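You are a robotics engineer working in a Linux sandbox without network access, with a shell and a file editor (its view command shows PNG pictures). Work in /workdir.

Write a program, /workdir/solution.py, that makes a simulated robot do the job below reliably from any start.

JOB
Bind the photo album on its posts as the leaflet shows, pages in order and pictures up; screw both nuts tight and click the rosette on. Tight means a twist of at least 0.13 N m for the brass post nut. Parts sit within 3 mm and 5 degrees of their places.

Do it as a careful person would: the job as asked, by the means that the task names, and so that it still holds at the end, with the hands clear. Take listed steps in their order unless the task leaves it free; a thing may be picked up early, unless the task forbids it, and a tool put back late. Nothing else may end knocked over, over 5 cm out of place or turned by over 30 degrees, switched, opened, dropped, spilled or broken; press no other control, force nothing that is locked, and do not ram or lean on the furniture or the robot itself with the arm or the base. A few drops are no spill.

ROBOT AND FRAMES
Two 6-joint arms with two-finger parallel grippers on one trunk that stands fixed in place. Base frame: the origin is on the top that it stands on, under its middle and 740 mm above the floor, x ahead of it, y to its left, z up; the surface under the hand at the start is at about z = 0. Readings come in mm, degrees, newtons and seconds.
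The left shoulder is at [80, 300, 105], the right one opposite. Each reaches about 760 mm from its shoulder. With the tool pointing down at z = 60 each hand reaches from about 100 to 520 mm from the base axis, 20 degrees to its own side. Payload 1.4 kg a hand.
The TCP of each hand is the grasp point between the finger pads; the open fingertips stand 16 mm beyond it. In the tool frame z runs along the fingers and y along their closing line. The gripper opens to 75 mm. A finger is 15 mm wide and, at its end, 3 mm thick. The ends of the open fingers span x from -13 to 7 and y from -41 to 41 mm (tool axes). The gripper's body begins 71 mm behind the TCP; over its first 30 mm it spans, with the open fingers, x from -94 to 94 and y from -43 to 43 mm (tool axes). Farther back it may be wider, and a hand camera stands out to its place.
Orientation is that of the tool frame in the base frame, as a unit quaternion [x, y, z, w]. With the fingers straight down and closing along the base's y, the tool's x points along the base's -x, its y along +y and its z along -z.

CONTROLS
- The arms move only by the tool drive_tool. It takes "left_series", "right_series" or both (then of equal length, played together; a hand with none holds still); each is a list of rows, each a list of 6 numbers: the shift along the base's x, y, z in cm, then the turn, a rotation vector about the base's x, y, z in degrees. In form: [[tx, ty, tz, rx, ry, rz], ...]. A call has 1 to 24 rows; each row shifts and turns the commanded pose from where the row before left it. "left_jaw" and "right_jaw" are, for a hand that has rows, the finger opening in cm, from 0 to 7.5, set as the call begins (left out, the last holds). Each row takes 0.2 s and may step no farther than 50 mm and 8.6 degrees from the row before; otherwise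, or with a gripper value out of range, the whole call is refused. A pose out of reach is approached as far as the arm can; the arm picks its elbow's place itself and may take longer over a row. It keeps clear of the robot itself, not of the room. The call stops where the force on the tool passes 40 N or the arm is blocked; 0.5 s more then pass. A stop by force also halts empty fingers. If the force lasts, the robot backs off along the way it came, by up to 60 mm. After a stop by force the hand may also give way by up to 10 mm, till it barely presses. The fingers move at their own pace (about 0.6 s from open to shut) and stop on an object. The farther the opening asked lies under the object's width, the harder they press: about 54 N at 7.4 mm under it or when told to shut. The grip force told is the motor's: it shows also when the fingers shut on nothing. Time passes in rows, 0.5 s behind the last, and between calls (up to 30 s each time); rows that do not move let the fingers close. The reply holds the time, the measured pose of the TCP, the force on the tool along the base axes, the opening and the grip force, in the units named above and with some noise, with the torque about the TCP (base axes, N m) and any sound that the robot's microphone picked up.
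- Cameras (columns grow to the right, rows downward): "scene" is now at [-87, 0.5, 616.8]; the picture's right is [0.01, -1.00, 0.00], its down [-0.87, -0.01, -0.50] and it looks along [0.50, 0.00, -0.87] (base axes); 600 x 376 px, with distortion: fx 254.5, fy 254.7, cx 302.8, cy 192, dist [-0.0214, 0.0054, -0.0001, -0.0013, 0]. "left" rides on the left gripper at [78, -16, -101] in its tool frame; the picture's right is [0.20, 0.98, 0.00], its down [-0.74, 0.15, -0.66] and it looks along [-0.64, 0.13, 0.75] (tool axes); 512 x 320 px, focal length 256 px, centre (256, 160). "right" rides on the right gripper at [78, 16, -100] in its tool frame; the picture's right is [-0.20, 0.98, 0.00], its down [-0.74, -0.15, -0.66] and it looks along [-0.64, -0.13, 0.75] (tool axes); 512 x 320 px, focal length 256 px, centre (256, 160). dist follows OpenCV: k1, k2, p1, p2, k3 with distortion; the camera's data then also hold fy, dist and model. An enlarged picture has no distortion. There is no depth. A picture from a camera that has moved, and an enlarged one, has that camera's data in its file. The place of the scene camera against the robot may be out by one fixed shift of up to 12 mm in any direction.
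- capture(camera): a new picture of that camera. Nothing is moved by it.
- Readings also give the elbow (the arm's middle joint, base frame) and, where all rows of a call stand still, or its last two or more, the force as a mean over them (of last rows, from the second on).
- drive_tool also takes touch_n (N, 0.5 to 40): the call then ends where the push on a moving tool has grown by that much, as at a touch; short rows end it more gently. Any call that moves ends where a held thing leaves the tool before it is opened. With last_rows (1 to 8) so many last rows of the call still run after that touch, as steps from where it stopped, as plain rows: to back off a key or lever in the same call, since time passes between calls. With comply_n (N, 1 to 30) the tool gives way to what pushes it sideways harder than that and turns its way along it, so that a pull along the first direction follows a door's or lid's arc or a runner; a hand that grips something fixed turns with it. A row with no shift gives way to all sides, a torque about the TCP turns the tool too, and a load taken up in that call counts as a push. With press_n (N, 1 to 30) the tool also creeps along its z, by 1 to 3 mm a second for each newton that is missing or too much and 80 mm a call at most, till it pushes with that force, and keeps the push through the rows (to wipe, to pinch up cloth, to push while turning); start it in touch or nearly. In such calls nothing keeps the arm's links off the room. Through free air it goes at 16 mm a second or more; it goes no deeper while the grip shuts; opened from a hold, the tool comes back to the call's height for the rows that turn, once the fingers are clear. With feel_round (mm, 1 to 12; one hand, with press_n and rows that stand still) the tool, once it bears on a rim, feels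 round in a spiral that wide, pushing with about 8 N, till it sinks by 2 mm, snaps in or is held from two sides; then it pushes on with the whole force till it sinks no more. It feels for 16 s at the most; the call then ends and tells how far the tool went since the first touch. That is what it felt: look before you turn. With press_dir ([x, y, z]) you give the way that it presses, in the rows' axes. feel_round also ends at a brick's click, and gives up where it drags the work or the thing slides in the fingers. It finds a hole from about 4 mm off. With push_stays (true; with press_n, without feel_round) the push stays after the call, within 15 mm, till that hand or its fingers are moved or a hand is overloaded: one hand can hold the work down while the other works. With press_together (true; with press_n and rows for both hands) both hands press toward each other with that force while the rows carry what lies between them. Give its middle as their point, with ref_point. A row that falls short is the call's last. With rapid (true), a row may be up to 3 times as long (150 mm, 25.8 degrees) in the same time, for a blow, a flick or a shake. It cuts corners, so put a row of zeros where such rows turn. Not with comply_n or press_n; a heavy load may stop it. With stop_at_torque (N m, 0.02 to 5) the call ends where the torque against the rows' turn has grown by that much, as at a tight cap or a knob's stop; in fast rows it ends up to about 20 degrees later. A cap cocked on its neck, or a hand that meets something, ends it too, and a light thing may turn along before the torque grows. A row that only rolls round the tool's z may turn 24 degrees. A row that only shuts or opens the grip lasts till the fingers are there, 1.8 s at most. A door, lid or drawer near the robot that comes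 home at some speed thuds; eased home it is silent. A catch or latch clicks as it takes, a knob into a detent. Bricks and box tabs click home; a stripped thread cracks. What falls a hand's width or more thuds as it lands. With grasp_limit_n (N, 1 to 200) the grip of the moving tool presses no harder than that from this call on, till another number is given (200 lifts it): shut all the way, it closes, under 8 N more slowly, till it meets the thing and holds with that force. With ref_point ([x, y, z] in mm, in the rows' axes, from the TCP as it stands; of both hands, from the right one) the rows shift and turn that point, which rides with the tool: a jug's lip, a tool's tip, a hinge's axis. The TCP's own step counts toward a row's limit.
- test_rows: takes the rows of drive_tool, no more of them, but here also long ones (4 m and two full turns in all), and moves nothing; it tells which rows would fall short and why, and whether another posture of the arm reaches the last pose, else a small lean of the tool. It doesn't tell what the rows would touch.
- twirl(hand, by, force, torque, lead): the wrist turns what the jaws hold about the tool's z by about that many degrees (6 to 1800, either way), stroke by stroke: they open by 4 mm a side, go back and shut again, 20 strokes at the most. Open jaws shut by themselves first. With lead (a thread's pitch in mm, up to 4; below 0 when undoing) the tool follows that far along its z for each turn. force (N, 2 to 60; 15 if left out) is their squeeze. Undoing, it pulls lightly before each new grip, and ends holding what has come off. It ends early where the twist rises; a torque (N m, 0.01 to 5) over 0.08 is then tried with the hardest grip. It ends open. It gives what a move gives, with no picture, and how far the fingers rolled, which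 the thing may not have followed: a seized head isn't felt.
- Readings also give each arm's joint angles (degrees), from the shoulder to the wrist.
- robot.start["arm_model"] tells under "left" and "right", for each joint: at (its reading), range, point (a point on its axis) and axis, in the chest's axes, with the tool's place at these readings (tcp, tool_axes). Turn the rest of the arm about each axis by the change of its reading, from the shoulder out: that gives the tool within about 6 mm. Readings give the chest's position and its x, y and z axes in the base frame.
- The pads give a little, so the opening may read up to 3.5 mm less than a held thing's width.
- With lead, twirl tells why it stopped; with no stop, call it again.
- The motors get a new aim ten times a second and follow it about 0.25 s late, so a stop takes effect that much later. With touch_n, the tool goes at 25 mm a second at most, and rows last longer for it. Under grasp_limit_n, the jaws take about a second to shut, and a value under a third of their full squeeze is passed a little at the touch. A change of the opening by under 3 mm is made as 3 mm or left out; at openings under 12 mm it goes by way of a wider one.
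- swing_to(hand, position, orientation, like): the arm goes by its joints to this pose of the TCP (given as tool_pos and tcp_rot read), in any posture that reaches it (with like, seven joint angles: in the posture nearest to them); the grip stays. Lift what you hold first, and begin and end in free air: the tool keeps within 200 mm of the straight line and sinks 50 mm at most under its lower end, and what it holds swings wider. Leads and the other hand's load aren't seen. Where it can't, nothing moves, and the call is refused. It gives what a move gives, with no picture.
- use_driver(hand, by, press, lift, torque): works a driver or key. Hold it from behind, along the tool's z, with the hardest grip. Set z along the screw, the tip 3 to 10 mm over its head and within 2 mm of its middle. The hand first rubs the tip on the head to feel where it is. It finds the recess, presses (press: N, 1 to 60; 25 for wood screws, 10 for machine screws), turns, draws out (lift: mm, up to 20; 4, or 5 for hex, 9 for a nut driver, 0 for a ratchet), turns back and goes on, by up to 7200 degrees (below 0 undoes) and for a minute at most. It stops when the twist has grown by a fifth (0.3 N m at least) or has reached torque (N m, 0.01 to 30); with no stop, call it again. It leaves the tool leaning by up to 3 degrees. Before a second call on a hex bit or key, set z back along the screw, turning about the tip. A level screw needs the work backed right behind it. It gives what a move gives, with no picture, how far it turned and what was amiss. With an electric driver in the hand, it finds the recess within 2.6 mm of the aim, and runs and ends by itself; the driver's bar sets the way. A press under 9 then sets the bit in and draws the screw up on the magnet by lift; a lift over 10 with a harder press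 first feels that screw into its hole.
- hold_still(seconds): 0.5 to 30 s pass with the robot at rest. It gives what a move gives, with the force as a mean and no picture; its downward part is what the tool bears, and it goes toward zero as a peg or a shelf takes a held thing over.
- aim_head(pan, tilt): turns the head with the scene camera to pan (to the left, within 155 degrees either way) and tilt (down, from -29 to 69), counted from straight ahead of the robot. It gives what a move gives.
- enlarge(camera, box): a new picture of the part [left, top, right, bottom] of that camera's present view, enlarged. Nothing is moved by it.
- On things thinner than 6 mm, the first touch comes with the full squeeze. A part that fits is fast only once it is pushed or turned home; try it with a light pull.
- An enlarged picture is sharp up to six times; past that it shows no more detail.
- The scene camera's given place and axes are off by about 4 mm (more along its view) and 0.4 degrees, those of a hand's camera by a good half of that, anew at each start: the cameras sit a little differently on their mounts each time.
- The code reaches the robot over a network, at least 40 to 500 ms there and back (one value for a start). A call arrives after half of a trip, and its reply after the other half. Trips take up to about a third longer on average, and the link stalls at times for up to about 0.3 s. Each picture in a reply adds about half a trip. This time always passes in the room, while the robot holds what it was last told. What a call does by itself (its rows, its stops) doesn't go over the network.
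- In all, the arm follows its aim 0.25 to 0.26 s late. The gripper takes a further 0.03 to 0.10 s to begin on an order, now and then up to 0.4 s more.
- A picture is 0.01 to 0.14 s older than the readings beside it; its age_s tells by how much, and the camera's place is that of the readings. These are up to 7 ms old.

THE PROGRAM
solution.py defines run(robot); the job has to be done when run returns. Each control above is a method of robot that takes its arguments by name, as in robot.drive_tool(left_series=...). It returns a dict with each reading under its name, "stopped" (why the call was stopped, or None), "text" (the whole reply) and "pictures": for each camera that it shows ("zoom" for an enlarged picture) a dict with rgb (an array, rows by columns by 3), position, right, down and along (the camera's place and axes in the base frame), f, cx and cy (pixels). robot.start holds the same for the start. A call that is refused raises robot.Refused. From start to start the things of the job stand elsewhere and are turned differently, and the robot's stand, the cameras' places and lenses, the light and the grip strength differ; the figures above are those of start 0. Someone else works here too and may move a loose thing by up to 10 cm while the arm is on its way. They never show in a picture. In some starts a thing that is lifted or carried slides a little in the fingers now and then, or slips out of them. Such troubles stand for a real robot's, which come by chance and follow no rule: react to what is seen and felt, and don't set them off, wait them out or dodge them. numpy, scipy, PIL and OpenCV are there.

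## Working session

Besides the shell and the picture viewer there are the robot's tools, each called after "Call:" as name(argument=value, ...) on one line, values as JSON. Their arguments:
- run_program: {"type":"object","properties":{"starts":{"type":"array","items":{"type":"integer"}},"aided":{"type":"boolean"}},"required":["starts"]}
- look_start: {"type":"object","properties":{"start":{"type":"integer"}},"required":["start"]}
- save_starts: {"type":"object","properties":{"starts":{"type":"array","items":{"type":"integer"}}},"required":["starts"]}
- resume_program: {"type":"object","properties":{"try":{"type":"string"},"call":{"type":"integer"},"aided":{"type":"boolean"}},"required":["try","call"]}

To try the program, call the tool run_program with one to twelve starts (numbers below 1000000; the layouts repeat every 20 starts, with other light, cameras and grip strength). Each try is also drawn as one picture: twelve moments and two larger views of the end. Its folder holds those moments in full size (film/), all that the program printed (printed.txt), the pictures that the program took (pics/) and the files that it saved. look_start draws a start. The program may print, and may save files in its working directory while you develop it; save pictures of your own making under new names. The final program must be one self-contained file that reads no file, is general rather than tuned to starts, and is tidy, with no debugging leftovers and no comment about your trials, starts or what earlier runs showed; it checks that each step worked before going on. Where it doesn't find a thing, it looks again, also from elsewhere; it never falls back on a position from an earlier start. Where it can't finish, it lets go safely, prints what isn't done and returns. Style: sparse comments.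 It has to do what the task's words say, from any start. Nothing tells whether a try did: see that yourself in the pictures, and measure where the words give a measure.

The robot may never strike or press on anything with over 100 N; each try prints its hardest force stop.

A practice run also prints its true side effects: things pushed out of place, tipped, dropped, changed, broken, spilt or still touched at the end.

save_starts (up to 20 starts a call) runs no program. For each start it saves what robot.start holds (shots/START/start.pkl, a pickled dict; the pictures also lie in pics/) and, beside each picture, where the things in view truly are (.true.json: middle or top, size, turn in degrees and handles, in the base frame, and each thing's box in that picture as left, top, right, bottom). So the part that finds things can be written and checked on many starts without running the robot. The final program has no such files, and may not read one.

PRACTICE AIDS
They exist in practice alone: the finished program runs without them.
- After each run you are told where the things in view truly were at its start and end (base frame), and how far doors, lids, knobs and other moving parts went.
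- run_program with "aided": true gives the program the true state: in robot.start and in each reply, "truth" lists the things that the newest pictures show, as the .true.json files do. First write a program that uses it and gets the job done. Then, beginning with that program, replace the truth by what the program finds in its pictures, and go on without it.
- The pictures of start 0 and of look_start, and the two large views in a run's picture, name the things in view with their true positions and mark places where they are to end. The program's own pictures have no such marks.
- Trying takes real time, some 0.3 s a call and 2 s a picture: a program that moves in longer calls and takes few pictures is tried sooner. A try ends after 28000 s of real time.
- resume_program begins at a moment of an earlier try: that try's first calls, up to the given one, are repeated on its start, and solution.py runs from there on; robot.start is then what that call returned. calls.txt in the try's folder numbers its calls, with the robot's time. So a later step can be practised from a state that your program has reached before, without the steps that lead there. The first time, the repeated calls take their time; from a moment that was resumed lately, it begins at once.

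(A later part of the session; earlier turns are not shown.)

```bash
cd /workdir && cat src/5_flat.py
```

```text
class Stacker(Job):
    """Threads the flat parts on the posts. The scene camera and the idle hand's camera guide each one in."""

    def seat_height(self):
        return thickness('back') + sum(thickness(t.kind) for t in self.stack)

    def place(self, kind, z):
        """The pose of a part with its holes on the posts, its underside z above that of the back cover."""
        return self.posts.T @ shift(20.0 * (kind == 'spacer'), 0, z)

    def footing(self, kind):
        """How low the fingertips may go beside the next part: to the back cover's nest, the stack, or a photo."""
        return max(RAILS - MAT, self.seat_height() + 4 * (kind == 'spacer'))

    def grip_across(self, thing, plan, yaw, tilt, roll, offset):
        """A grip across a flat part's width that goes as deep as its surroundings allow: cost, pose on it, opening."""
        R, width, choices = spin(y=roll) @ pointing(yaw, tilt), 2 * half_width(thing.kind), []
        depth = min(4, SHOULDER - 3 - self.footing(thing.kind)) + abs(roll) * width / 200
        tips = carry(R, TIP)
        G = shift(-tips[:, 0].mean(), offset - tips[:, 1].mean(), -depth - tips[:, 2].min()) @ R
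        for spare in (20, 10):
            opening = min(75, width + spare)
            rise = max(0, 0.5 - self.clearance(plan, thing.T @ G, skin(opening)))
            cost = rise / 2 + 3 * max(0, rise - 5) + 20 / spare + abs(tilt) * (0.1 if tilt < 0 else 0.3) + abs(offset) * 0.15 + abs(roll)
            choices.append((cost, shift(z=min(rise, depth + 1)) @ G, opening))
        return min(choices, key=lambda c: c[0])

    def plan_flat(self, thing):
        """The best grip with which an arm can both take a flat part and thread it, as (arm, pose on it, opening)."""
        album = [self.place(thing.kind, z) for z in (POST_TOP + 16, self.seat_height() + 6)]
        plan, choices = self.heights(thing), []
        offsets = (0, -12, 12, -22, 22) + (() if thing.kind == 'spacer' else (-34, 34, -46, 46))
        ways = block((90, -90), (0, -10, -20, -28, 10, 20), (0, -5, 5), offsets)
        for cost, G, opening, yaw in sorted((self.grip_across(thing, plan, *way) + (way[0],) for way in ways), key=lambda c: c[0]):
            for arm in self.arms:
                score, room, q = cost + 2 * (yaw * arm.sign > 0) - 0.005 * arm.sign * thing.p[1], 8.0, None
                best = min((c[0] for c in choices), default=np.inf)
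                for T in [thing.T, shift(z=24) @ thing.T] + album:
                    if room >= 1 and score - room < best:
                        q = arm.solve(T @ G, q)
                        room = min(room, arm.room(q))
                if room >= 1 and score - room < best:
                    choices.append((score - room, arm, G, opening))
        if not choices:
            raise Trouble(f'the {thing.kind} part cannot be gripped where it lies')
        DBG.log('grips', thing.kind, choices[-1][1].side, choices[-1][0], choices[-1][2][:3, 3], heading(choices[-1][2]), 180 - lean(choices[-1][2]), choices[-1][3])  #dbg
        return choices[-1][1:]

    def lookout(self, arm):
        """A pose from which an arm's camera has the posts in sight from its own side."""
        middle = carry(self.posts.T, (20, 0, POST_TOP - 10))
        for azimuth, elevation, distance in ((110, 25, 400), (120, 23, 400), (125, 22, 380), (125, 22, 350), (135, 21, 350), (130, 21, 320)):
            T = arm.aimed(middle, arm.sign * azimuth, elevation, distance)
            if arm.room(arm.solve(T)) > 3:
                return T
        raise Trouble(f'the {arm.side} hand cannot watch the posts')

    def watch(self, arm):
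        T = self.lookout(arm)
        if apart(arm.T, T)[0] > 20:
            arm.travel(T, 75)
            arm.rest()
            self.locate(arm, arm.look())
            self.eye = Thing('camera', arm.T @ arm.seat())

    def make_way(self, arm, point):
        """Keeps the idle arm clear of work at a point: at its lookout if that is far enough, else folded away."""
        if np.linalg.norm((self.lookout(arm)[:3, 3] - point)[:2]) > 300:
            self.watch(arm)
        else:
            arm.park()

    def stereo(self, holder, points):
        watcher = self.other(holder)
        views = [self.head.look(points), watcher.look(points, 6)]
        views[1].camera = self.eye
        for view in views:
            holder.mask(view)
        return views

    def sight_posts(self, holder):
        """Ties the watching camera to the scene camera by the album. Hidden tips are told from the top part's holes."""
        watcher = self.other(holder)
        self.eye = Thing('camera', watcher.T @ watcher.seat())
        top = self.stack[-1] if self.stack else self.back
        views = self.stereo(holder, carry(self.posts.T, block((-32, 32), (-80, 80), (top.p[2] - MAT, POST_TOP + 10))))
        for view in views:
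            for nut in (t for t in self.fitted + self.rounds if t.kind == 'nut'):
                view.hide(nut.points(), 2)
        Fit(views, [top, self.posts], {self.eye: spread(3, 0.3), top: spread((1, 1, 1), 0.3), self.posts: spread((1, 1, 0.005), (0.005, 0.005, 0.5))}, (4, 2))
        fit = Fit(views, [top, self.posts], {self.eye: spread(2, 0.1), top: spread(2, 1), self.posts: spread((1, 1, 0.005), (0.005, 0.005, 0.5))}, (1.5, 1, 1))
        DBG.log('posts', self.posts.p, heading(self.posts.T), [fit.count(self.posts, v) for v in views], 'top', between(self.place(top.kind, 0), top.T) * DEG, [fit.count(top, v) for v in views])  #dbg
        if not all(fit.holds(self.posts, view, 12, 0.4) for view in views):
            if not all(fit.holds(top, view, 60, 0.35) for view in views):
                raise Trouble('the album is not in sight')
            self.posts.T = shift(z=self.posts.p[2] - top.p[2]) @ level(top.T) @ inv(self.place(top.kind, 0)) @ self.posts.T

    def refind(self, arm, thing):
        """Measures a loose flat part with the hand's camera, and with the scene camera too if it is off its rails."""
        view = arm.look()
        self.locate(arm, view, thing)
        was = thing.T  #dbg
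        if thing.astray:
            above = self.head.look(around(thing, 12))
            arm.mask(above)
            Fit([view, above], [thing], {thing: spread(5, 5)}, (6, 3, 1.5))
        fit = Fit([view], [thing], {thing: spread((3, 3, 1), (0.3, 0.3, 2))}, (6, 3, 1.5, 1))
        DBG.log('refind', thing.kind, between(was, thing.T) * DEG, fit.count(), fit.edges[0].holes)  #dbg
        if not fit.holds(hits=50, share=0.5):
            raise Trouble(f'the {thing.kind} part has moved')

    def pick(self, thing):
        kind = thing.kind
        for _ in range(1 + thing.astray):
            arm, G, opening = self.plan_flat(thing)
            high = arm.within_reach(shift(z=max(20, MAT + POST_TOP + 16 - thing.p[2])) @ thing.T @ G)
            self.make_way(self.other(arm), thing.p)
            arm.travel(high, opening)
            self.refind(arm, thing)
        arm.move(shift(z=18) @ thing.T @ G)
        self.refind(arm, thing)
        arm.move(thing.T @ G, pace=8, within=1.2)
        DBG.log('at grip', between(thing.T @ G, arm.T) * DEG, arm.force)  #dbg
        if apart(arm.T, thing.T @ G)[0] > 5:
            raise Trouble(f'the fingers do not get round the {kind} part')
        if not arm.grip(thing, 2 * half_width(kind)):
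            arm.jaw(opening)
            raise Trouble(f'the grip missed the {kind} part')
        if thing in self.loose:
            self.loose.remove(thing)
            self.berth = thing.T
        self.hold = inv(arm.T) @ thing.T
        arm.source = self.berth @ inv(self.hold)
        arm.slide(np.r_[0, 0, 20, 0, 0, 0], pace=10)
        arm.move(high, pace=20)
        return arm

    def in_hand(self, arm, thing):
        view = arm.look()
        thing.T = arm.T @ self.hold
        fit = Fit([view], [thing], {thing: spread(3, 3)}, (6, 3, 1.5, 1))
        DBG.log('in hand', between(arm.T @ self.hold, thing.T) * DEG, fit.count(), arm.gap)  #dbg
        if not fit.holds(hits=40, share=0.45):
            raise Trouble(f'the {thing.kind} part is askew in the fingers')
        self.hold = inv(arm.T) @ thing.T

    def track(self, arm, thing, rough):
        """Measures the held part with both watching cameras, and corrects the hand's pose by it."""
        for _ in range(3):
            thing.T = arm.T @ self.hold
            views = self.stereo(arm, around(thing, 8))
            fit = Fit(views, [thing], {thing: spread(3, 2)}, (5, 2.5, 1.2, 1) if rough else (2.5, 1.2, 1))
            DBG.log('   track', between(arm.T @ self.hold, thing.T) * DEG, [fit.count(thing, v) for v in views], 'sd', np.sqrt(np.diag(fit.covariance(thing))) * DEG)  #dbg
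            if all(fit.holds(thing, view, *((15, 0.12) if rough else (30, 0.4))) for view in views) and fit.holds(hits=70, share=0.33):
                arm.fix = thing.T @ inv(arm.T @ self.hold) @ arm.fix
                return
            arm.rest()
            rough = True
        raise Trouble(f'the {thing.kind} part is not seen in the fingers')

    def misses(self, thing):
        """Each hole's place against its post's tip."""
        local = carry(inv(self.posts.T) @ thing.T, np.c_[holes(thing.kind), np.zeros(2)])
        return local - np.c_[POSTS, [POST_TOP] * 2]

    def insert(self, arm, thing):
        """Lines the holes up over the tips and lowers the part in measured steps till the fingers are at the stack.
        It sways past the shoulders under the threads. Where it catches it is lifted a little and centred again."""
        aim, stride, tolerance, catches = None, 99, 0.9, 0
        for _ in range(60):
            self.track(arm, thing, abs(stride) > 8)
            miss = self.misses(thing)
            off, z = np.linalg.norm(miss[:, :2], axis=1).max(), miss[:, 2] + POST_TOP
            tips = carry(inv(self.hold), fingertips(arm.gap))[:, 2].min()
            floor = min(self.footing(thing.kind) + 2 - min(tips, 0), SHOULDER - 4.5)
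            lag = 0 if aim is None or z.min() > POST_TOP + 0.5 else z.mean() - aim
            caught, on, past = lag > 2.2, z.max() < POST_TOP - 1.5, z.max() < SHOULDER - (1.8 if catches < 6 else -1)
            DBG.log('miss', miss.ravel(), lean(thing.T), arm.force, 'sent', (aim or 0) - POST_TOP, 'floor', floor - POST_TOP, 'CAUGHT' * int(caught))  #dbg
            if past and (caught or z.mean() <= floor + 2.2):
                return arm.slide(np.r_[0, 0, lag * caught, 0, 0, 0])
            aim, gain, sway = None, 0.8, 0
            if caught:
                catches, stride = catches + 1, lag + 3.5
            elif off < (2 if on else tolerance) and z.max() < POST_TOP + 4.5 and np.ptp(z) < 3:
                if past:
                    aim = max(floor, z.mean() - 15)
                elif z.max() < POST_TOP - 3.8:
                    aim, sway = SHOULDER - 4.5, 2.0
                else:
                    aim, sway = min(z.mean(), POST_TOP + 1) - 6, 1.5 * (catches > 0)
                gain, stride = 0.6, aim - z.mean()
            else:
                height = z.mean() if on else POST_TOP + (6 if off > 2 or z.max() > POST_TOP + 10 else 2.5)
                gain, tolerance, stride = 1.0 if off > 2 else 0.8, min(tolerance + 0.1, 1.5), height - z.mean()
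            d = between(arm.T, self.place(thing.kind, z.mean()) @ inv(self.hold)) * [gain, gain, 1, 0.9, 0.9, gain] + np.r_[0, 0, stride, 0, 0, 0]
            if sway:
                arm.sway(d, sway, catches)
            else:
                arm.slide(d, pace=3 if abs(stride) < 8 else 5)
            if catches > 9:
                break
        raise Trouble(f'the {thing.kind} part does not go on the posts')

    def beside(self, arm, T):
        return arm.within_reach(shift(0, 150 * arm.sign, self.posts.p[2] + POST_TOP + 35 - T[2, 3]) @ T)

    def thread(self, arm, thing):
        ready = self.place(thing.kind, POST_TOP + 16)
        arm.move(self.beside(arm, ready @ inv(self.hold)), pace=30)
        self.watch(self.other(arm))
        self.in_hand(arm, thing)
        self.sight_posts(arm)
        arm.move(ready @ inv(self.hold), pace=25)
        self.insert(arm, thing)
        arm.release()
        arm.move(shift(z=self.posts.p[2] + POST_TOP + 18 - thing.p[2]) @ arm.T)

    def hanging(self, arm, kind):
        """The next part as both watching cameras see it on the posts, or None."""
        views = self.stereo(arm, carry(self.posts.T, block((-32, 32), (-80, 80), (0, POST_TOP + 10))))
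        best, most = None, 0
        for z in np.arange(self.seat_height(), POST_TOP, 6):
            thing = Thing(kind, self.place(kind, z))
            fit = Fit(views, [thing], {thing: spread((1, 1, 3), (2, 1 if kind == 'spacer' else 4, 0.5))}, (4, 2, 1))
            DBG.log('hanging', z - self.seat_height(), between(self.place(kind, self.seat_height()), thing.T) * DEG, [fit.count(thing, v) for v in views])  #dbg
            fits = fit.holds(thing, views[0], 50, 0.4) and fit.holds(hits=max(110, most), share=0.45)
            if fits and np.abs(self.misses(thing)[:, :2]).max() < 4.5 and views[0].shows(thing):
                best, most = thing, fit.count()[0]
        return best

    def nearer(self):
        return min(self.arms, key=lambda a: np.linalg.norm(a.pivots[0] - self.posts.p))

    def tamp(self, thing):
        """Wipes a part that hangs on the posts to and fro with the shut fingertips, so that it centres and sinks."""
        arm, miss = self.nearer(), self.misses(thing)
        z = miss[:, 2] + POST_TOP
        self.watch(self.other(arm))
        y = np.clip(10 * (z[1] - z[0]), -20, 20)
        T = self.posts.T @ shift(21.5, y, z.max() + thickness(thing.kind) + 5) @ pointing(-90 * arm.sign, -10) @ shift(2, 0, -FINGERTIP)
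        arm.travel(arm.within_reach(hover(T)), 0)
        self.locate(arm, arm.look())
        arm.move(T, within=1.5)
        toward = unit(-miss.mean(0) * [1, 1, 0])
        way = np.vstack([np.outer([0, 0, 0, 2, 4, 6, 4, 2, 0, -2, -4, -2], toward), np.outer([0, 2, 4, 2, 0, -2, -4, -2, 0], np.cross(UP, toward))])
        arm.follow(np.c_[way, 0 * way], press_n=3, press_dir=[0, 0, -1])
        DBG.log('tamp', between(T, arm.T) * DEG, arm.force)  #dbg
        arm.slide(np.r_[0, 0, 25, 0, 0, 0])
        arm.rise()
        return arm

    def seated(self, arm, kind):
        """Tells whether the next part is on the stack. One that hangs on the posts is pushed down or threaded anew."""
        for attempt in range(5):
            arm.travel(self.beside(arm, self.posts.T @ pointing(-90 * arm.sign)), 75)
            self.watch(self.other(arm))
            thing = self.hanging(arm, kind)
            if thing is None:
                return False
            height = self.misses(thing)[:, 2].max() + POST_TOP
            if height - self.seat_height() < 2.8:
                thing.T = self.place(kind, self.seat_height())
                self.stack.append(thing)
                return True
            if attempt % 2 and height > SHOULDER - 2 and lean(thing.T) < 8:
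                self.placer = arm = self.pick(thing)
                self.thread(arm, thing)
            else:
                self.placer = arm = self.tamp(thing)
        raise Trouble(f'the {kind} part sticks on the posts')

    def next_part(self, kind):
        known = [t for t in self.loose if t.kind == kind]
        if not known:
            raise Trouble(f'no {kind} part is to be seen')
        return min(known, key=lambda t: (not t.astray, t.p[0]))

    def add(self, kind):
        arm = next((arm for arm in self.arms if arm.load), None)
        if arm is None and self.disturbed:
            if self.placer and self.seated(self.placer, kind):
                return
            self.review()
        self.placer = arm = arm or self.pick(self.next_part(kind))
        self.thread(arm, arm.load)
        if not self.seated(arm, kind):
            raise Trouble(f'the {kind} part is not on the posts')
```

Call:
run_program(starts=[61,70,78,72,60,75,76,79,63,68,71,73], aided=true)

```text
start 61: the program ran to its end; ended at 447 s after 355 calls; force stops 0; side effects: none; picture: runs/042_start61/film.png
truly, at the start (base frame, mm): blue album page middle [341.0, 282.0, 23.0], turned -90.0 degrees; brown spacer strip middle [255.0, -108.0, 21.0], turned -90.0 degrees; yellow album page middle [515.0, -108.0, 23.0], turned -90.0 degrees; brown spacer strip middle [305.0, -108.0, 21.0], turned -90.0 degrees; pink album page middle [515.0, 282.0, 23.0], turned -90.0 degrees; brown spacer strip middle [355.0, -108.0, 21.0], turned -90.0 degrees; green album page middle [254.0, 282.0, 23.0], turned -90.0 degrees; brown spacer strip middle [455.0, 87.0, 21.0], turned -90.0 degrees; orange album page middle [428.0, -108.0, 23.0], turned -90.0 degrees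; brown spacer strip middle [505.0, 87.0, 21.0], turned -90.0 degrees; teal front cover middle [428.0, 282.0, 24.0], turned -90.0 degrees; brass post nut middle [417.0, 146.0, 16.0], turned 123.0 degrees; brass post nut middle [406.0, 42.0, 16.0], turned -19.0 degrees; red rosette stud middle [162.0, -58.0, 6.0], turned -163.0 degrees; letter e block middle [418.0, -282.0, 21.0], turned -93.0 degrees; heart block middle [344.0, -282.0, 21.0], turned -89.0 degrees
truly, at the end (base frame, mm): blue album page middle [349.0, 86.0, 18.0], turned -90.0 degrees; brown spacer strip middle [255.0, -108.0, 21.0], turned -90.0 degrees; yellow album page middle [515.0, -108.0, 23.0], turned -90.0 degrees; brown spacer strip middle [305.0, -108.0, 21.0], turned -90.0 degrees; pink album page middle [515.0, 282.0, 23.0], turned -90.0 degrees; brown spacer strip middle [355.0, -108.0, 21.0], turned -90.0 degrees; green album page middle [254.0, 282.0, 23.0], turned -90.0 degrees; brown spacer strip middle [455.0, 87.0, 21.0], turned -90.0 degrees; orange album page middle [428.0, -108.0, 23.0], turned -90.0 degrees; brown spacer strip middle [505.0, 87.0, 21.0], turned -90.0 degrees; teal front cover middle [428.0, 282.0, 24.0], turned -90.0 degrees; brass post nut middle [417.0, 146.0, 16.0], turned 123.0 degrees; brass post nut middle [406.0, 42.0, 16.0], turned -19.0 degrees; red rosette stud middle [162.0, -58.0, 6.0], turned -163.0 degrees; letter o block middle [270.0, -357.0, 21.0], turned -96.0 degrees; red ribbon spool middle [254.0, 439.0, 32.0], turned 0.0 degrees
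part, the spacer part, the green part, the spacer part, the orange part, the spacer part, the cover part, the first nut, the second nut, the rosette.
 real 361s

start 70: the program ran to its end; ended at 1195 s after 823 calls; force stops 0; side effects: none; picture: runs/042_start70/film.png
truly, at the start (base frame, mm): blue album page middle [341.0, 482.0, 23.0], turned -90.0 degrees; brown spacer strip middle [255.0, 92.0, 21.0], turned -90.0 degrees; yellow album page middle [515.0, 92.0, 23.0], turned -90.0 degrees; brown spacer strip middle [305.0, 92.0, 21.0], turned -90.0 degrees; pink album page middle [515.0, 482.0, 23.0], turned -90.0 degrees; brown spacer strip middle [355.0, 92.0, 21.0], turned -90.0 degrees; green album page middle [254.0, 482.0, 23.0], turned -90.0 degrees; brown spacer strip middle [455.0, 287.0, 21.0], turned -90.0 degrees; orange album page middle [428.0, 92.0, 23.0], turned -90.0 degrees; brown spacer strip middle [505.0, 287.0, 21.0], turned -90.0 degrees; teal front cover middle [428.0, 482.0, 24.0], turned -90.0 degrees; brass post nut middle [74.0, 446.0, 7.0], turned -21.0 degrees; brass post nut middle [298.0, 345.0, 16.0], turned -178.0 degrees; red rosette stud middle [291.0, 289.0, 15.0], turned 30.0 degrees; iron chase middle [350.0, -317.0, 17.0], turned -90.0 degrees; green project board middle [380.0, -317.0, 9.0], turned -90.0 degrees
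truly, at the end (base frame, mm): blue album page middle [349.0, 288.0, 17.0], turned -90.0 degrees; yellow album page middle [350.0, 288.0, 24.0], turned -89.0 degrees; pink album page middle [350.0, 288.0, 31.0], turned -89.0 degrees; green album page middle [350.0, 287.0, 38.0], turned -89.0 degrees; orange album page middle [349.0, 288.0, 45.0], turned -89.0 degrees; teal front cover middle [349.0, 288.0, 54.0], turned -90.0 degrees; brass post nut middle [259.0, 185.0, 16.0], turned 91.0 degrees; red rosette stud middle [291.0, 289.0, 15.0], turned 30.0 degrees; iron chase middle [350.0, -317.0, 17.0], turned -90.0 degrees; teal back cover middle [350.0, 288.0, 37.0], turned -90.0 degrees; green project board middle [380.0, -317.0, 9.0], turned -90.0 degrees; grey project board middle [380.0, 287.0, 10.0], turned -90.0 degrees; wooden spacing bar middle [485.0, -317.0, 23.0], turned -90.0 degrees; letter o block middle [270.0, -157.0, 21.0], turned -96.0 degrees; letter t block middle [344.0, -157.0, 21.0], turned -87.0 degrees; letter w block middle [418.0, -157.0, 21.0], turned -91.0 degrees
is out of reach

[816 1181s 1881r] set down [ 0.2  -0.24 -0.58 -0.17 -0.01  0.31] [0.4 0.1 0.2]
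Not done: the first nut, the second nut, the rosette.
 real 1888s

start 78: the program ran to its end; ended at 1608 s after 1213 calls; force stops 0; side effects: none; picture: runs/042_start78/film.png
truly, at the start (base frame, mm): blue album page middle [341.0, 382.0, 23.0], turned -90.0 degrees; brown spacer strip middle [255.0, -8.0, 21.0], turned -90.0 degrees; yellow album page middle [515.0, -8.0, 23.0], turned -90.0 degrees; brown spacer strip middle [305.0, -8.0, 21.0], turned -90.0 degrees; pink album page middle [515.0, 382.0, 23.0], turned -90.0 degrees; brown spacer strip middle [355.0, -8.0, 21.0], turned -90.0 degrees; green album page middle [254.0, 382.0, 23.0], turned -90.0 degrees; brown spacer strip middle [455.0, 187.0, 21.0], turned -90.0 degrees; orange album page middle [428.0, -8.0, 23.0], turned -90.0 degrees; brown spacer strip middle [505.0, 187.0, 21.0], turned -90.0 degrees; teal front cover middle [428.0, 382.0, 24.0], turned -90.0 degrees; brass post nut middle [150.0, 266.0, 7.0], turned -58.0 degrees; brass post nut middle [156.0, -12.0, 7.0], turned 51.0 degrees; letter w block middle [418.0, -257.0, 21.0], turned -91.0 degrees; letter t block middle [344.0, -257.0, 21.0], turned -87.0 degrees; letter n block middle [492.0, -257.0, 21.0], turned -95.0 degrees
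truly, at the end (base frame, mm): blue album page middle [349.0, 188.0, 17.0], turned -91.0 degrees; brown spacer strip middle [370.0, 187.0, 19.0], turned -91.0 degrees; yellow album page middle [350.0, 188.0, 24.0], turned -91.0 degrees; brown spacer strip middle [370.0, 187.0, 26.0], turned -91.0 degrees; pink album page middle [350.0, 188.0, 31.0], turned -90.0 degrees; brown spacer strip middle [370.0, 187.0, 33.0], turned -90.0 degrees; green album page middle [350.0, 188.0, 38.0], turned -90.0 degrees; brown spacer strip middle [370.0, 188.0, 40.0], turned -90.0 degrees; orange album page middle [351.0, 188.0, 45.0], turned -90.0 degrees; brown spacer strip middle [370.0, 188.0, 47.0], turned -90.0 degrees; teal front cover middle [351.0, 189.0, 54.0], turned -90.0 degrees; brass post nut middle [370.0, 238.0, 61.0], turned -22.0 degrees; brass post nut middle [370.0, 138.0, 61.0], turned 68.0 degrees; iron chase middle [350.0, -417.0, 17.0], turned -90.0 degrees; letter o block middle [270.0, -257.0, 21.0], turned -96.0 degrees; green project board middle [380.0, -417.0, 9.0], turned -90.0 degrees
solution.py", line 1485, in search
    raise Trouble(f'no {kind} is to be seen')
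<run_path>.Trouble: no rosette is to be seen

Not done: the rosette.
 real 2618s

start 72: the program ran to its end; ended at 1185 s after 999 calls; force stops 0; side effects: none; picture: runs/042_start72/film.png
truly, at the start (base frame, mm): blue album page middle [341.0, 282.0, 23.0], turned -90.0 degrees; brown spacer strip middle [255.0, -108.0, 21.0], turned -90.0 degrees; yellow album page middle [515.0, -108.0, 23.0], turned -90.0 degrees; brown spacer strip middle [305.0, -108.0, 21.0], turned -90.0 degrees; pink album page middle [515.0, 282.0, 23.0], turned -90.0 degrees; brown spacer strip middle [355.0, -108.0, 21.0], turned -90.0 degrees; green album page middle [254.0, 282.0, 23.0], turned -90.0 degrees; brown spacer strip middle [455.0, 87.0, 21.0], turned -90.0 degrees; orange album page middle [428.0, -108.0, 23.0], turned -90.0 degrees; brown spacer strip middle [505.0, 87.0, 21.0], turned -90.0 degrees; teal front cover middle [428.0, 282.0, 24.0], turned -90.0 degrees; brass post nut middle [206.0, -13.0, 16.0], turned 26.0 degrees; brass post nut middle [204.0, -148.0, 16.0], turned -167.0 degrees; red rosette stud middle [192.0, 183.0, 12.0], turned -130.0 degrees; letter e block middle [418.0, -282.0, 21.0], turned -93.0 degrees; heart block middle [344.0, -282.0, 21.0], turned -89.0 degrees
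truly, at the end (base frame, mm): blue album page middle [350.0, 88.0, 17.0], turned -90.0 degrees; yellow album page middle [350.0, 88.0, 24.0], turned -91.0 degrees; pink album page middle [350.0, 89.0, 31.0], turned -91.0 degrees; green album page middle [350.0, 88.0, 38.0], turned -90.0 degrees; brown spacer strip middle [370.0, 88.0, 40.0], turned -91.0 degrees; orange album page middle [350.0, 88.0, 45.0], turned -90.0 degrees; brown spacer strip middle [370.0, 88.0, 47.0], turned -90.0 degrees; teal front cover middle [350.0, 88.0, 54.0], turned -90.0 degrees; brass post nut middle [370.0, 138.0, 61.0], turned -176.0 degrees; brass post nut middle [370.0, 38.0, 61.0], turned -64.0 degrees; red rosette stud middle [342.0, 88.0, 60.0], turned -166.0 degrees; letter o block middle [270.0, -357.0, 21.0], turned -96.0 degrees; red ribbon spool middle [254.0, 439.0, 32.0], turned 0.0 degrees; letter t block middle [344.0, -357.0, 21.0], turned -87.0 degrees; letter k block middle [270.0, -282.0, 21.0], turned -85.0 degrees; pink ribbon spool middle [254.0, 495.0, 32.0], turned 0.0 degrees
  80.85  68.33] 178.95 [-0.1 -0.1  9.9]
[992 1170s 1603r] depth [ 0.64 -0.19 -5.78] (51, 0.66) [([342.0, 88.0, 60.0], -166.0, 1)]
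The album is bound.
 real 1610s

start 60: the program ran to its end; ended at 1147 s after 974 calls; force stops 0; side effects: none; picture: runs/042_start60/film.png
truly, at the start (base frame, mm): blue album page middle [341.0, 282.0, 23.0], turned -90.0 degrees; brown spacer strip middle [255.0, -108.0, 21.0], turned -90.0 degrees; yellow album page middle [515.0, -108.0, 23.0], turned -90.0 degrees; brown spacer strip middle [305.0, -108.0, 21.0], turned -90.0 degrees; pink album page middle [515.0, 282.0, 23.0], turned -90.0 degrees; brown spacer strip middle [355.0, -108.0, 21.0], turned -90.0 degrees; green album page middle [254.0, 282.0, 23.0], turned -90.0 degrees; brown spacer strip middle [455.0, 87.0, 21.0], turned -90.0 degrees; orange album page middle [428.0, -108.0, 23.0], turned -90.0 degrees; brown spacer strip middle [505.0, 87.0, 21.0], turned -90.0 degrees; teal front cover middle [428.0, 282.0, 24.0], turned -90.0 degrees; brass post nut middle [187.0, 244.0, 10.0], turned -90.0 degrees; brass post nut middle [143.0, 143.0, 7.0], turned 139.0 degrees; red rosette stud middle [239.0, 66.0, 15.0], turned -153.0 degrees; letter e block middle [418.0, -282.0, 21.0], turned -93.0 degrees; heart block middle [344.0, -282.0, 21.0], turned -89.0 degrees
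truly, at the end (base frame, mm): blue album page middle [350.0, 88.0, 17.0], turned -91.0 degrees; brown spacer strip middle [370.0, 89.0, 19.0], turned -91.0 degrees; yellow album page middle [350.0, 89.0, 24.0], turned -90.0 degrees; brown spacer strip middle [370.0, 88.0, 26.0], turned -90.0 degrees; pink album page middle [349.0, 88.0, 31.0], turned -90.0 degrees; brown spacer strip middle [369.0, 87.0, 33.0], turned -90.0 degrees; green album page middle [350.0, 89.0, 38.0], turned -90.0 degrees; brown spacer strip middle [370.0, 88.0, 40.0], turned -90.0 degrees; orange album page middle [350.0, 89.0, 45.0], turned -90.0 degrees; brown spacer strip middle [370.0, 88.0, 47.0], turned -90.0 degrees; teal front cover middle [351.0, 88.0, 54.0], turned -90.0 degrees; brass post nut middle [370.0, 138.0, 61.0], turned 18.0 degrees; brass post nut middle [370.0, 38.0, 61.0], turned 22.0 degrees; red rosette stud middle [343.0, 88.0, 60.0], turned 45.0 degrees; letter o block middle [270.0, -357.0, 21.0], turned -96.0 degrees; red ribbon spool middle [254.0, 439.0, 32.0], turned 0.0 degrees
6   83.95  71.08] 179.61 [ 1.1 -4.4 16.3]
[968 1134s 1784r] depth [ 0.67 -0.19 -6.21] (51, 0.66) [([343.0, 88.0, 60.0], 45.0, 0)]
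The album is bound.
 real 1792s

start 75: the program ran to its end; ended at 953 s after 844 calls; force stops 0; side effects: none; picture: runs/042_start75/film.png
truly, at the start (base frame, mm): blue album page middle [341.0, 282.0, 23.0], turned -90.0 degrees; brown spacer strip middle [255.0, -108.0, 21.0], turned -90.0 degrees; yellow album page middle [515.0, -108.0, 23.0], turned -90.0 degrees; brown spacer strip middle [305.0, -108.0, 21.0], turned -90.0 degrees; pink album page middle [515.0, 282.0, 23.0], turned -90.0 degrees; brown spacer strip middle [355.0, -108.0, 21.0], turned -90.0 degrees; green album page middle [254.0, 282.0, 23.0], turned -90.0 degrees; brown spacer strip middle [455.0, 87.0, 21.0], turned -90.0 degrees; orange album page middle [428.0, -108.0, 23.0], turned -90.0 degrees; brown spacer strip middle [505.0, 87.0, 21.0], turned -90.0 degrees; teal front cover middle [428.0, 282.0, 24.0], turned -90.0 degrees; brass post nut middle [286.0, 99.0, 16.0], turned -144.0 degrees; brass post nut middle [175.0, 113.0, 7.0], turned 140.0 degrees; red rosette stud middle [85.0, -94.0, 6.0], turned 11.0 degrees; letter e block middle [418.0, -282.0, 21.0], turned -93.0 degrees; heart block middle [344.0, -282.0, 21.0], turned -89.0 degrees
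truly, at the end (base frame, mm): blue album page middle [350.0, 87.0, 17.0], turned -90.0 degrees; yellow album page middle [351.0, 88.0, 24.0], turned -90.0 degrees; pink album page middle [351.0, 88.0, 31.0], turned -90.0 degrees; green album page middle [351.0, 88.0, 38.0], turned -91.0 degrees; brown spacer strip middle [370.0, 87.0, 40.0], turned -90.0 degrees; orange album page middle [350.0, 88.0, 45.0], turned -91.0 degrees; brown spacer strip middle [370.0, 87.0, 47.0], turned -91.0 degrees; teal front cover middle [351.0, 88.0, 54.0], turned -90.0 degrees; brass post nut middle [371.0, 138.0, 61.0], turned -146.0 degrees; brass post nut middle [370.0, 38.0, 61.0], turned 1.0 degrees; red rosette stud middle [343.0, 89.0, 60.0], turned -103.0 degrees; letter o block middle [270.0, -357.0, 21.0], turned -96.0 degrees; red ribbon spool middle [254.0, 439.0, 32.0], turned 0.0 degrees; letter t block middle [344.0, -357.0, 21.0], turned -87.0 degrees; letter k block middle [270.0, -282.0, 21.0], turned -85.0 degrees; pink ribbon spool middle [254.0, 495.0, 32.0], turned 0.0 degrees
9.08  96.68  69.43] 179.32 [ 2. -3. 14.]
[837 939s 1369r] depth [ 0.62 -0.15 -5.88] (48, 0.63) [([343.0, 89.0, 60.0], -103.0, 1)]
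The album is bound.
 real 1375s

start 76: the program ran to its end; ended at 1126 s after 969 calls; force stops 0; side effects: none; picture: runs/042_start76/film.png
truly, at the start (base frame, mm): blue album page middle [341.0, 282.0, 23.0], turned -90.0 degrees; brown spacer strip middle [255.0, -108.0, 21.0], turned -90.0 degrees; yellow album page middle [515.0, -108.0, 23.0], turned -90.0 degrees; brown spacer strip middle [305.0, -108.0, 21.0], turned -90.0 degrees; pink album page middle [515.0, 282.0, 23.0], turned -90.0 degrees; brown spacer strip middle [355.0, -108.0, 21.0], turned -90.0 degrees; green album page middle [254.0, 282.0, 23.0], turned -90.0 degrees; brown spacer strip middle [455.0, 87.0, 21.0], turned -90.0 degrees; orange album page middle [428.0, -108.0, 23.0], turned -90.0 degrees; brown spacer strip middle [505.0, 87.0, 21.0], turned -90.0 degrees; teal front cover middle [428.0, 282.0, 24.0], turned -90.0 degrees; brass post nut middle [405.0, 99.0, 16.0], turned 71.0 degrees; brass post nut middle [201.0, 14.0, 16.0], turned 161.0 degrees; red rosette stud middle [82.0, 62.0, 6.0], turned -62.0 degrees; letter e block middle [418.0, -282.0, 21.0], turned -93.0 degrees; heart block middle [344.0, -282.0, 21.0], turned -89.0 degrees
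truly, at the end (base frame, mm): blue album page middle [350.0, 88.0, 17.0], turned -90.0 degrees; yellow album page middle [351.0, 88.0, 24.0], turned -90.0 degrees; pink album page middle [351.0, 89.0, 31.0], turned -90.0 degrees; green album page middle [351.0, 89.0, 38.0], turned -90.0 degrees; brown spacer strip middle [370.0, 88.0, 40.0], turned -90.0 degrees; orange album page middle [350.0, 89.0, 45.0], turned -90.0 degrees; brown spacer strip middle [370.0, 88.0, 47.0], turned -90.0 degrees; teal front cover middle [351.0, 88.0, 54.0], turned -90.0 degrees; brass post nut middle [370.0, 138.0, 61.0], turned -117.0 degrees; brass post nut middle [370.0, 38.0, 61.0], turned 171.0 degrees; red rosette stud middle [343.0, 88.0, 60.0], turned -111.0 degrees; letter o block middle [270.0, -357.0, 21.0], turned -96.0 degrees; red ribbon spool middle [254.0, 439.0, 32.0], turned 0.0 degrees; letter t block middle [344.0, -357.0, 21.0], turned -87.0 degrees; letter k block middle [270.0, -282.0, 21.0], turned -85.0 degrees; yellow ribbon spool middle [171.0, 439.0, 32.0], turned 0.0 degrees
  98.86  67.2 ] 179.01 [-0.4 -3.6 21.9]
[962 1113s 1469r] depth [ 0.59 -0.17 -6.54] (51, 0.65) [([343.0, 88.0, 60.0], -111.0, 1)]
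The album is bound.
 real 1477s

start 79: the program ran to its end; ended at 1041 s after 862 calls; force stops 0; side effects: none; picture: runs/042_start79/film.png
truly, at the start (base frame, mm): blue album page middle [291.0, 332.0, 23.0], turned -90.0 degrees; brown spacer strip middle [205.0, -58.0, 21.0], turned -90.0 degrees; yellow album page middle [465.0, -58.0, 23.0], turned -90.0 degrees; brown spacer strip middle [255.0, -58.0, 21.0], turned -90.0 degrees; pink album page middle [465.0, 332.0, 23.0], turned -90.0 degrees; brown spacer strip middle [305.0, -58.0, 21.0], turned -90.0 degrees; green album page middle [204.0, 332.0, 23.0], turned -90.0 degrees; brown spacer strip middle [405.0, 137.0, 21.0], turned -90.0 degrees; orange album page middle [378.0, -58.0, 23.0], turned -90.0 degrees; brown spacer strip middle [455.0, 137.0, 21.0], turned -90.0 degrees; teal front cover middle [378.0, 332.0, 24.0], turned -90.0 degrees; brass post nut middle [244.0, 171.0, 16.0], turned -116.0 degrees; brass post nut middle [490.0, 120.0, 16.0], turned 123.0 degrees; red rosette stud middle [158.0, -92.0, 15.0], turned -63.0 degrees; letter w block middle [368.0, -307.0, 21.0], turned -91.0 degrees; letter n block middle [442.0, -307.0, 21.0], turned -95.0 degrees
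truly, at the end (base frame, mm): blue album page middle [301.0, 137.0, 17.0], turned -91.0 degrees; yellow album page middle [301.0, 138.0, 24.0], turned -91.0 degrees; pink album page middle [300.0, 137.0, 31.0], turned -91.0 degrees; green album page middle [301.0, 138.0, 38.0], turned -90.0 degrees; brown spacer strip middle [320.0, 138.0, 40.0], turned -90.0 degrees; orange album page middle [300.0, 137.0, 45.0], turned -90.0 degrees; brown spacer strip middle [321.0, 138.0, 47.0], turned -90.0 degrees; teal front cover middle [301.0, 139.0, 54.0], turned -90.0 degrees; brass post nut middle [320.0, 88.0, 61.0], turned -118.0 degrees; brass post nut middle [320.0, 188.0, 61.0], turned -122.0 degrees; red rosette stud middle [293.0, 139.0, 60.0], turned 16.0 degrees; letter t block middle [294.0, -307.0, 21.0], turned -87.0 degrees; letter o block middle [220.0, -307.0, 21.0], turned -96.0 degrees; iron chase middle [300.0, -467.0, 17.0], turned -90.0 degrees; letter w block middle [368.0, -307.0, 21.0], turned -91.0 degrees; red ribbon spool middle [204.0, 489.0, 32.0], turned 0.0 degrees
8 139.24  69.52] 179.45 [ 0.  -0.1 11.5]
[855 1028s 1821r] depth [ 0.38 -0.11 -6.24] (52, 0.67) [([293.0, 139.0, 60.0], 16.0, 0)]
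The album is bound.
 real 1827s

start 63: the program ran to its end; ended at 1133 s after 921 calls; force stops 0; side effects: none; picture: runs/042_start63/film.png
truly, at the start (base frame, mm): blue album page middle [341.0, 282.0, 23.0], turned -90.0 degrees; brown spacer strip middle [255.0, -108.0, 21.0], turned -90.0 degrees; yellow album page middle [515.0, -108.0, 23.0], turned -90.0 degrees; brown spacer strip middle [305.0, -108.0, 21.0], turned -90.0 degrees; pink album page middle [515.0, 282.0, 23.0], turned -90.0 degrees; brown spacer strip middle [355.0, -108.0, 21.0], turned -90.0 degrees; green album page middle [254.0, 282.0, 23.0], turned -90.0 degrees; brown spacer strip middle [455.0, 87.0, 21.0], turned -90.0 degrees; orange album page middle [428.0, -108.0, 23.0], turned -90.0 degrees; brown spacer strip middle [505.0, 87.0, 21.0], turned -90.0 degrees; teal front cover middle [428.0, 282.0, 24.0], turned -90.0 degrees; brass post nut middle [217.0, 35.0, 16.0], turned -146.0 degrees; brass post nut middle [218.0, -8.0, 16.0], turned 121.0 degrees; red rosette stud middle [132.0, 161.0, 6.0], turned 73.0 degrees; letter e block middle [418.0, -282.0, 21.0], turned -93.0 degrees; heart block middle [344.0, -282.0, 21.0], turned -89.0 degrees
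truly, at the end (base frame, mm): blue album page middle [350.0, 88.0, 17.0], turned -90.0 degrees; yellow album page middle [350.0, 87.0, 24.0], turned -90.0 degrees; pink album page middle [350.0, 87.0, 31.0], turned -90.0 degrees; green album page middle [351.0, 88.0, 38.0], turned -90.0 degrees; brown spacer strip middle [370.0, 88.0, 40.0], turned -90.0 degrees; orange album page middle [351.0, 88.0, 45.0], turned -90.0 degrees; brown spacer strip middle [370.0, 88.0, 47.0], turned -90.0 degrees; teal front cover middle [351.0, 88.0, 54.0], turned -90.0 degrees; brass post nut middle [371.0, 138.0, 61.0], turned -142.0 degrees; brass post nut middle [370.0, 38.0, 61.0], turned 134.0 degrees; red rosette stud middle [343.0, 88.0, 60.0], turned 16.0 degrees; letter o block middle [270.0, -357.0, 21.0], turned -96.0 degrees; red ribbon spool middle [254.0, 439.0, 32.0], turned 0.0 degrees; letter t block middle [344.0, -357.0, 21.0], turned -87.0 degrees; letter k block middle [270.0, -282.0, 21.0], turned -85.0 degrees; pink ribbon spool middle [254.0, 495.0, 32.0], turned 0.0 degrees
77  88.53  70.92] 178.94 [-0.4 -3.7 20.6]
[914 1119s 1728r] depth [ 1.25 -0.37 -5.89] (49, 0.64) [([343.0, 88.0, 60.0], 16.0, 1)]
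The album is bound.
 real 1736s

start 68: the program ran to its end; ended at 1257 s after 854 calls; force stops 0; side effects: none; picture: runs/042_start68/film.png
truly, at the start (base frame, mm): blue album page middle [291.0, 332.0, 23.0], turned -90.0 degrees; brown spacer strip middle [205.0, -58.0, 21.0], turned -90.0 degrees; yellow album page middle [465.0, -58.0, 23.0], turned -90.0 degrees; brown spacer strip middle [255.0, -58.0, 21.0], turned -90.0 degrees; pink album page middle [465.0, 332.0, 23.0], turned -90.0 degrees; brown spacer strip middle [305.0, -58.0, 21.0], turned -90.0 degrees; green album page middle [204.0, 332.0, 23.0], turned -90.0 degrees; brown spacer strip middle [405.0, 137.0, 21.0], turned -90.0 degrees; orange album page middle [378.0, -58.0, 23.0], turned -90.0 degrees; brown spacer strip middle [455.0, 137.0, 21.0], turned -90.0 degrees; teal front cover middle [378.0, 332.0, 24.0], turned -90.0 degrees; brass post nut middle [235.0, 187.0, 16.0], turned 126.0 degrees; brass post nut middle [98.0, 20.0, 7.0], turned 13.0 degrees; red rosette stud middle [151.0, 46.0, 15.0], turned -76.0 degrees; letter w block middle [368.0, -307.0, 21.0], turned -91.0 degrees; letter n block middle [442.0, -307.0, 21.0], turned -95.0 degrees
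truly, at the end (base frame, mm): blue album page middle [300.0, 138.0, 17.0], turned -90.0 degrees; yellow album page middle [300.0, 138.0, 24.0], turned -91.0 degrees; pink album page middle [300.0, 138.0, 31.0], turned -90.0 degrees; green album page middle [301.0, 138.0, 38.0], turned -91.0 degrees; brown spacer strip middle [321.0, 138.0, 40.0], turned -91.0 degrees; orange album page middle [301.0, 138.0, 45.0], turned -90.0 degrees; brown spacer strip middle [321.0, 137.0, 47.0], turned -91.0 degrees; teal front cover middle [301.0, 138.0, 54.0], turned -90.0 degrees; brass post nut middle [321.0, 187.0, 61.0], turned 100.0 degrees; brass post nut middle [320.0, 87.0, 61.0], turned -156.0 degrees; red rosette stud middle [293.0, 138.0, 60.0], turned -16.0 degrees; letter t block middle [294.0, -307.0, 21.0], turned -87.0 degrees; letter o block middle [220.0, -307.0, 21.0], turned -96.0 degrees; iron chase middle [300.0, -467.0, 17.0], turned -90.0 degrees; letter w block middle [368.0, -307.0, 21.0], turned -91.0 degrees; red ribbon spool middle [204.0, 489.0, 32.0], turned 0.0 degrees
 139.45  69.67] 179.46 [-0.3 -1.8 14.2]
[847 1241s 1658r] depth [ 0.07 -0.03 -6.64] (51, 0.66) [([293.0, 138.0, 60.0], -16.0, 1)]
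The album is bound.
 real 1666s

start 71: the program ran to its end; ended at 1345 s after 1026 calls; force stops 0; side effects: none; picture: runs/042_start71/film.png
truly, at the start (base frame, mm): blue album page middle [341.0, 282.0, 23.0], turned -90.0 degrees; brown spacer strip middle [255.0, -108.0, 21.0], turned -90.0 degrees; yellow album page middle [515.0, -108.0, 23.0], turned -90.0 degrees; brown spacer strip middle [305.0, -108.0, 21.0], turned -90.0 degrees; pink album page middle [515.0, 282.0, 23.0], turned -90.0 degrees; brown spacer strip middle [355.0, -108.0, 21.0], turned -90.0 degrees; green album page middle [254.0, 282.0, 23.0], turned -90.0 degrees; brown spacer strip middle [455.0, 87.0, 21.0], turned -90.0 degrees; orange album page middle [428.0, -108.0, 23.0], turned -90.0 degrees; brown spacer strip middle [505.0, 87.0, 21.0], turned -90.0 degrees; teal front cover middle [428.0, 282.0, 24.0], turned -90.0 degrees; brass post nut middle [187.0, -126.0, 10.0], turned 91.0 degrees; brass post nut middle [277.0, 97.0, 16.0], turned -40.0 degrees; red rosette stud middle [410.0, 146.0, 15.0], turned -8.0 degrees; letter e block middle [418.0, -282.0, 21.0], turned -93.0 degrees; heart block middle [344.0, -282.0, 21.0], turned -89.0 degrees
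truly, at the end (base frame, mm): blue album page middle [350.0, 89.0, 17.0], turned -90.0 degrees; yellow album page middle [350.0, 89.0, 24.0], turned -90.0 degrees; pink album page middle [350.0, 88.0, 31.0], turned -90.0 degrees; green album page middle [350.0, 88.0, 38.0], turned -90.0 degrees; brown spacer strip middle [370.0, 89.0, 40.0], turned -90.0 degrees; orange album page middle [350.0, 89.0, 45.0], turned -90.0 degrees; brown spacer strip middle [370.0, 89.0, 47.0], turned -90.0 degrees; teal front cover middle [351.0, 89.0, 54.0], turned -90.0 degrees; brass post nut middle [370.0, 138.0, 61.0], turned 106.0 degrees; brass post nut middle [370.0, 38.0, 61.0], turned -43.0 degrees; red rosette stud middle [343.0, 89.0, 60.0], turned -137.0 degrees; letter o block middle [270.0, -357.0, 21.0], turned -96.0 degrees; red ribbon spool middle [254.0, 439.0, 32.0], turned 0.0 degrees; letter t block middle [344.0, -357.0, 21.0], turned -87.0 degrees; letter k block middle [270.0, -282.0, 21.0], turned -85.0 degrees; pink ribbon spool middle [254.0, 495.0, 32.0], turned 0.0 degrees
 82.35  69.41] 179.71 [ 0.7 -3.3 17.4]
[1019 1330s 2032r] depth [ 2.   -0.58 -6.7 ] (50, 0.65) [([343.0, 89.0, 60.0], -137.0, 1)]
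The album is bound.
 real 2041s

start 73: the program ran to its end; ended at 1180 s after 877 calls; force stops 0; side effects: none; picture: runs/042_start73/film.png
truly, at the start (base frame, mm): blue album page middle [341.0, 282.0, 23.0], turned -90.0 degrees; brown spacer strip middle [255.0, -108.0, 21.0], turned -90.0 degrees; yellow album page middle [515.0, -108.0, 23.0], turned -90.0 degrees; brown spacer strip middle [305.0, -108.0, 21.0], turned -90.0 degrees; pink album page middle [515.0, 282.0, 23.0], turned -90.0 degrees; brown spacer strip middle [355.0, -108.0, 21.0], turned -90.0 degrees; green album page middle [254.0, 282.0, 23.0], turned -90.0 degrees; brown spacer strip middle [455.0, 87.0, 21.0], turned -90.0 degrees; orange album page middle [428.0, -108.0, 23.0], turned -90.0 degrees; brown spacer strip middle [505.0, 87.0, 21.0], turned -90.0 degrees; teal front cover middle [428.0, 282.0, 24.0], turned -90.0 degrees; brass post nut middle [272.0, 76.0, 16.0], turned 33.0 degrees; brass post nut middle [177.0, 243.0, 7.0], turned -30.0 degrees; red rosette stud middle [75.0, -105.0, 6.0], turned 173.0 degrees; letter e block middle [418.0, -282.0, 21.0], turned -93.0 degrees; heart block middle [344.0, -282.0, 21.0], turned -89.0 degrees
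truly, at the end (base frame, mm): blue album page middle [351.0, 88.0, 17.0], turned -90.0 degrees; yellow album page middle [350.0, 88.0, 24.0], turned -90.0 degrees; pink album page middle [350.0, 88.0, 31.0], turned -90.0 degrees; green album page middle [350.0, 88.0, 38.0], turned -90.0 degrees; orange album page middle [350.0, 87.0, 45.0], turned -90.0 degrees; brown spacer strip middle [370.0, 87.0, 47.0], turned -90.0 degrees; teal front cover middle [350.0, 89.0, 54.0], turned -90.0 degrees; brass post nut middle [370.0, 138.0, 61.0], turned 25.0 degrees; brass post nut middle [370.0, 38.0, 61.0], turned 174.0 degrees; red rosette stud middle [342.0, 89.0, 60.0], turned -105.0 degrees; letter o block middle [270.0, -357.0, 21.0], turned -96.0 degrees; red ribbon spool middle [254.0, 439.0, 32.0], turned 0.0 degrees; letter t block middle [344.0, -357.0, 21.0], turned -87.0 degrees; letter k block middle [270.0, -282.0, 21.0], turned -85.0 degrees; pink ribbon spool middle [254.0, 495.0, 32.0], turned 0.0 degrees; yellow ribbon spool middle [171.0, 439.0, 32.0], turned 0.0 degrees
  92.16  72.17] 179.71 [ 0.6 -3.7 17.2]
[871 1166s 1551r] depth [ 0.11 -0.03 -7.08] (53, 0.68) [([342.0, 89.0, 60.0], -105.0, 1)]
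The album is bound.
 real 1558s
```

```bash
cd /workdir && for s in 61 70 78 72 60 75 76 79 63 68 71 73; do echo "== $s"; grep -hE "^Trouble|^While|^<run_path>.Trouble|Error" runs/042_start$s/log.txt | cut -c1-150 | sort | uniq -c; done
```

```text
== 61
      2 <run_path>.Trouble: the album is not in sight
      6 <run_path>.Trouble: the spacer part has moved
      2 Trouble with the blue part: the album is not in sight.
      6 Trouble with the spacer part: the spacer part has moved.
== 70
      5 <run_path>.Trouble: a pose is out of reach
      1 <run_path>.Trouble: the nut part slipped out of the fingers
      5 Trouble with the first nut: a pose is out of reach.
      1 Trouble with the first nut: the nut part slipped out of the fingers.
== 78
      6 <run_path>.Trouble: no rosette is to be seen
      1 <run_path>.Trouble: the cover part does not go on the posts
      1 <run_path>.Trouble: the cover part is not seen in the fingers
      1 Trouble with the cover part: the cover part does not go on the posts.
      1 Trouble with the cover part: the cover part is not seen in the fingers.
      6 Trouble with the rosette: no rosette is to be seen.
== 72
      2 <run_path>.Trouble: the rosette is not seen in the fingers
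      2 Trouble with the rosette: the rosette is not seen in the fingers.
== 60
== 75
== 76
== 79
== 63
== 68
== 71
      1 <run_path>.Trouble: a nut is tight but not down on the cover
      1 Trouble with the first nut: a nut is tight but not down on the cover.
== 73
```

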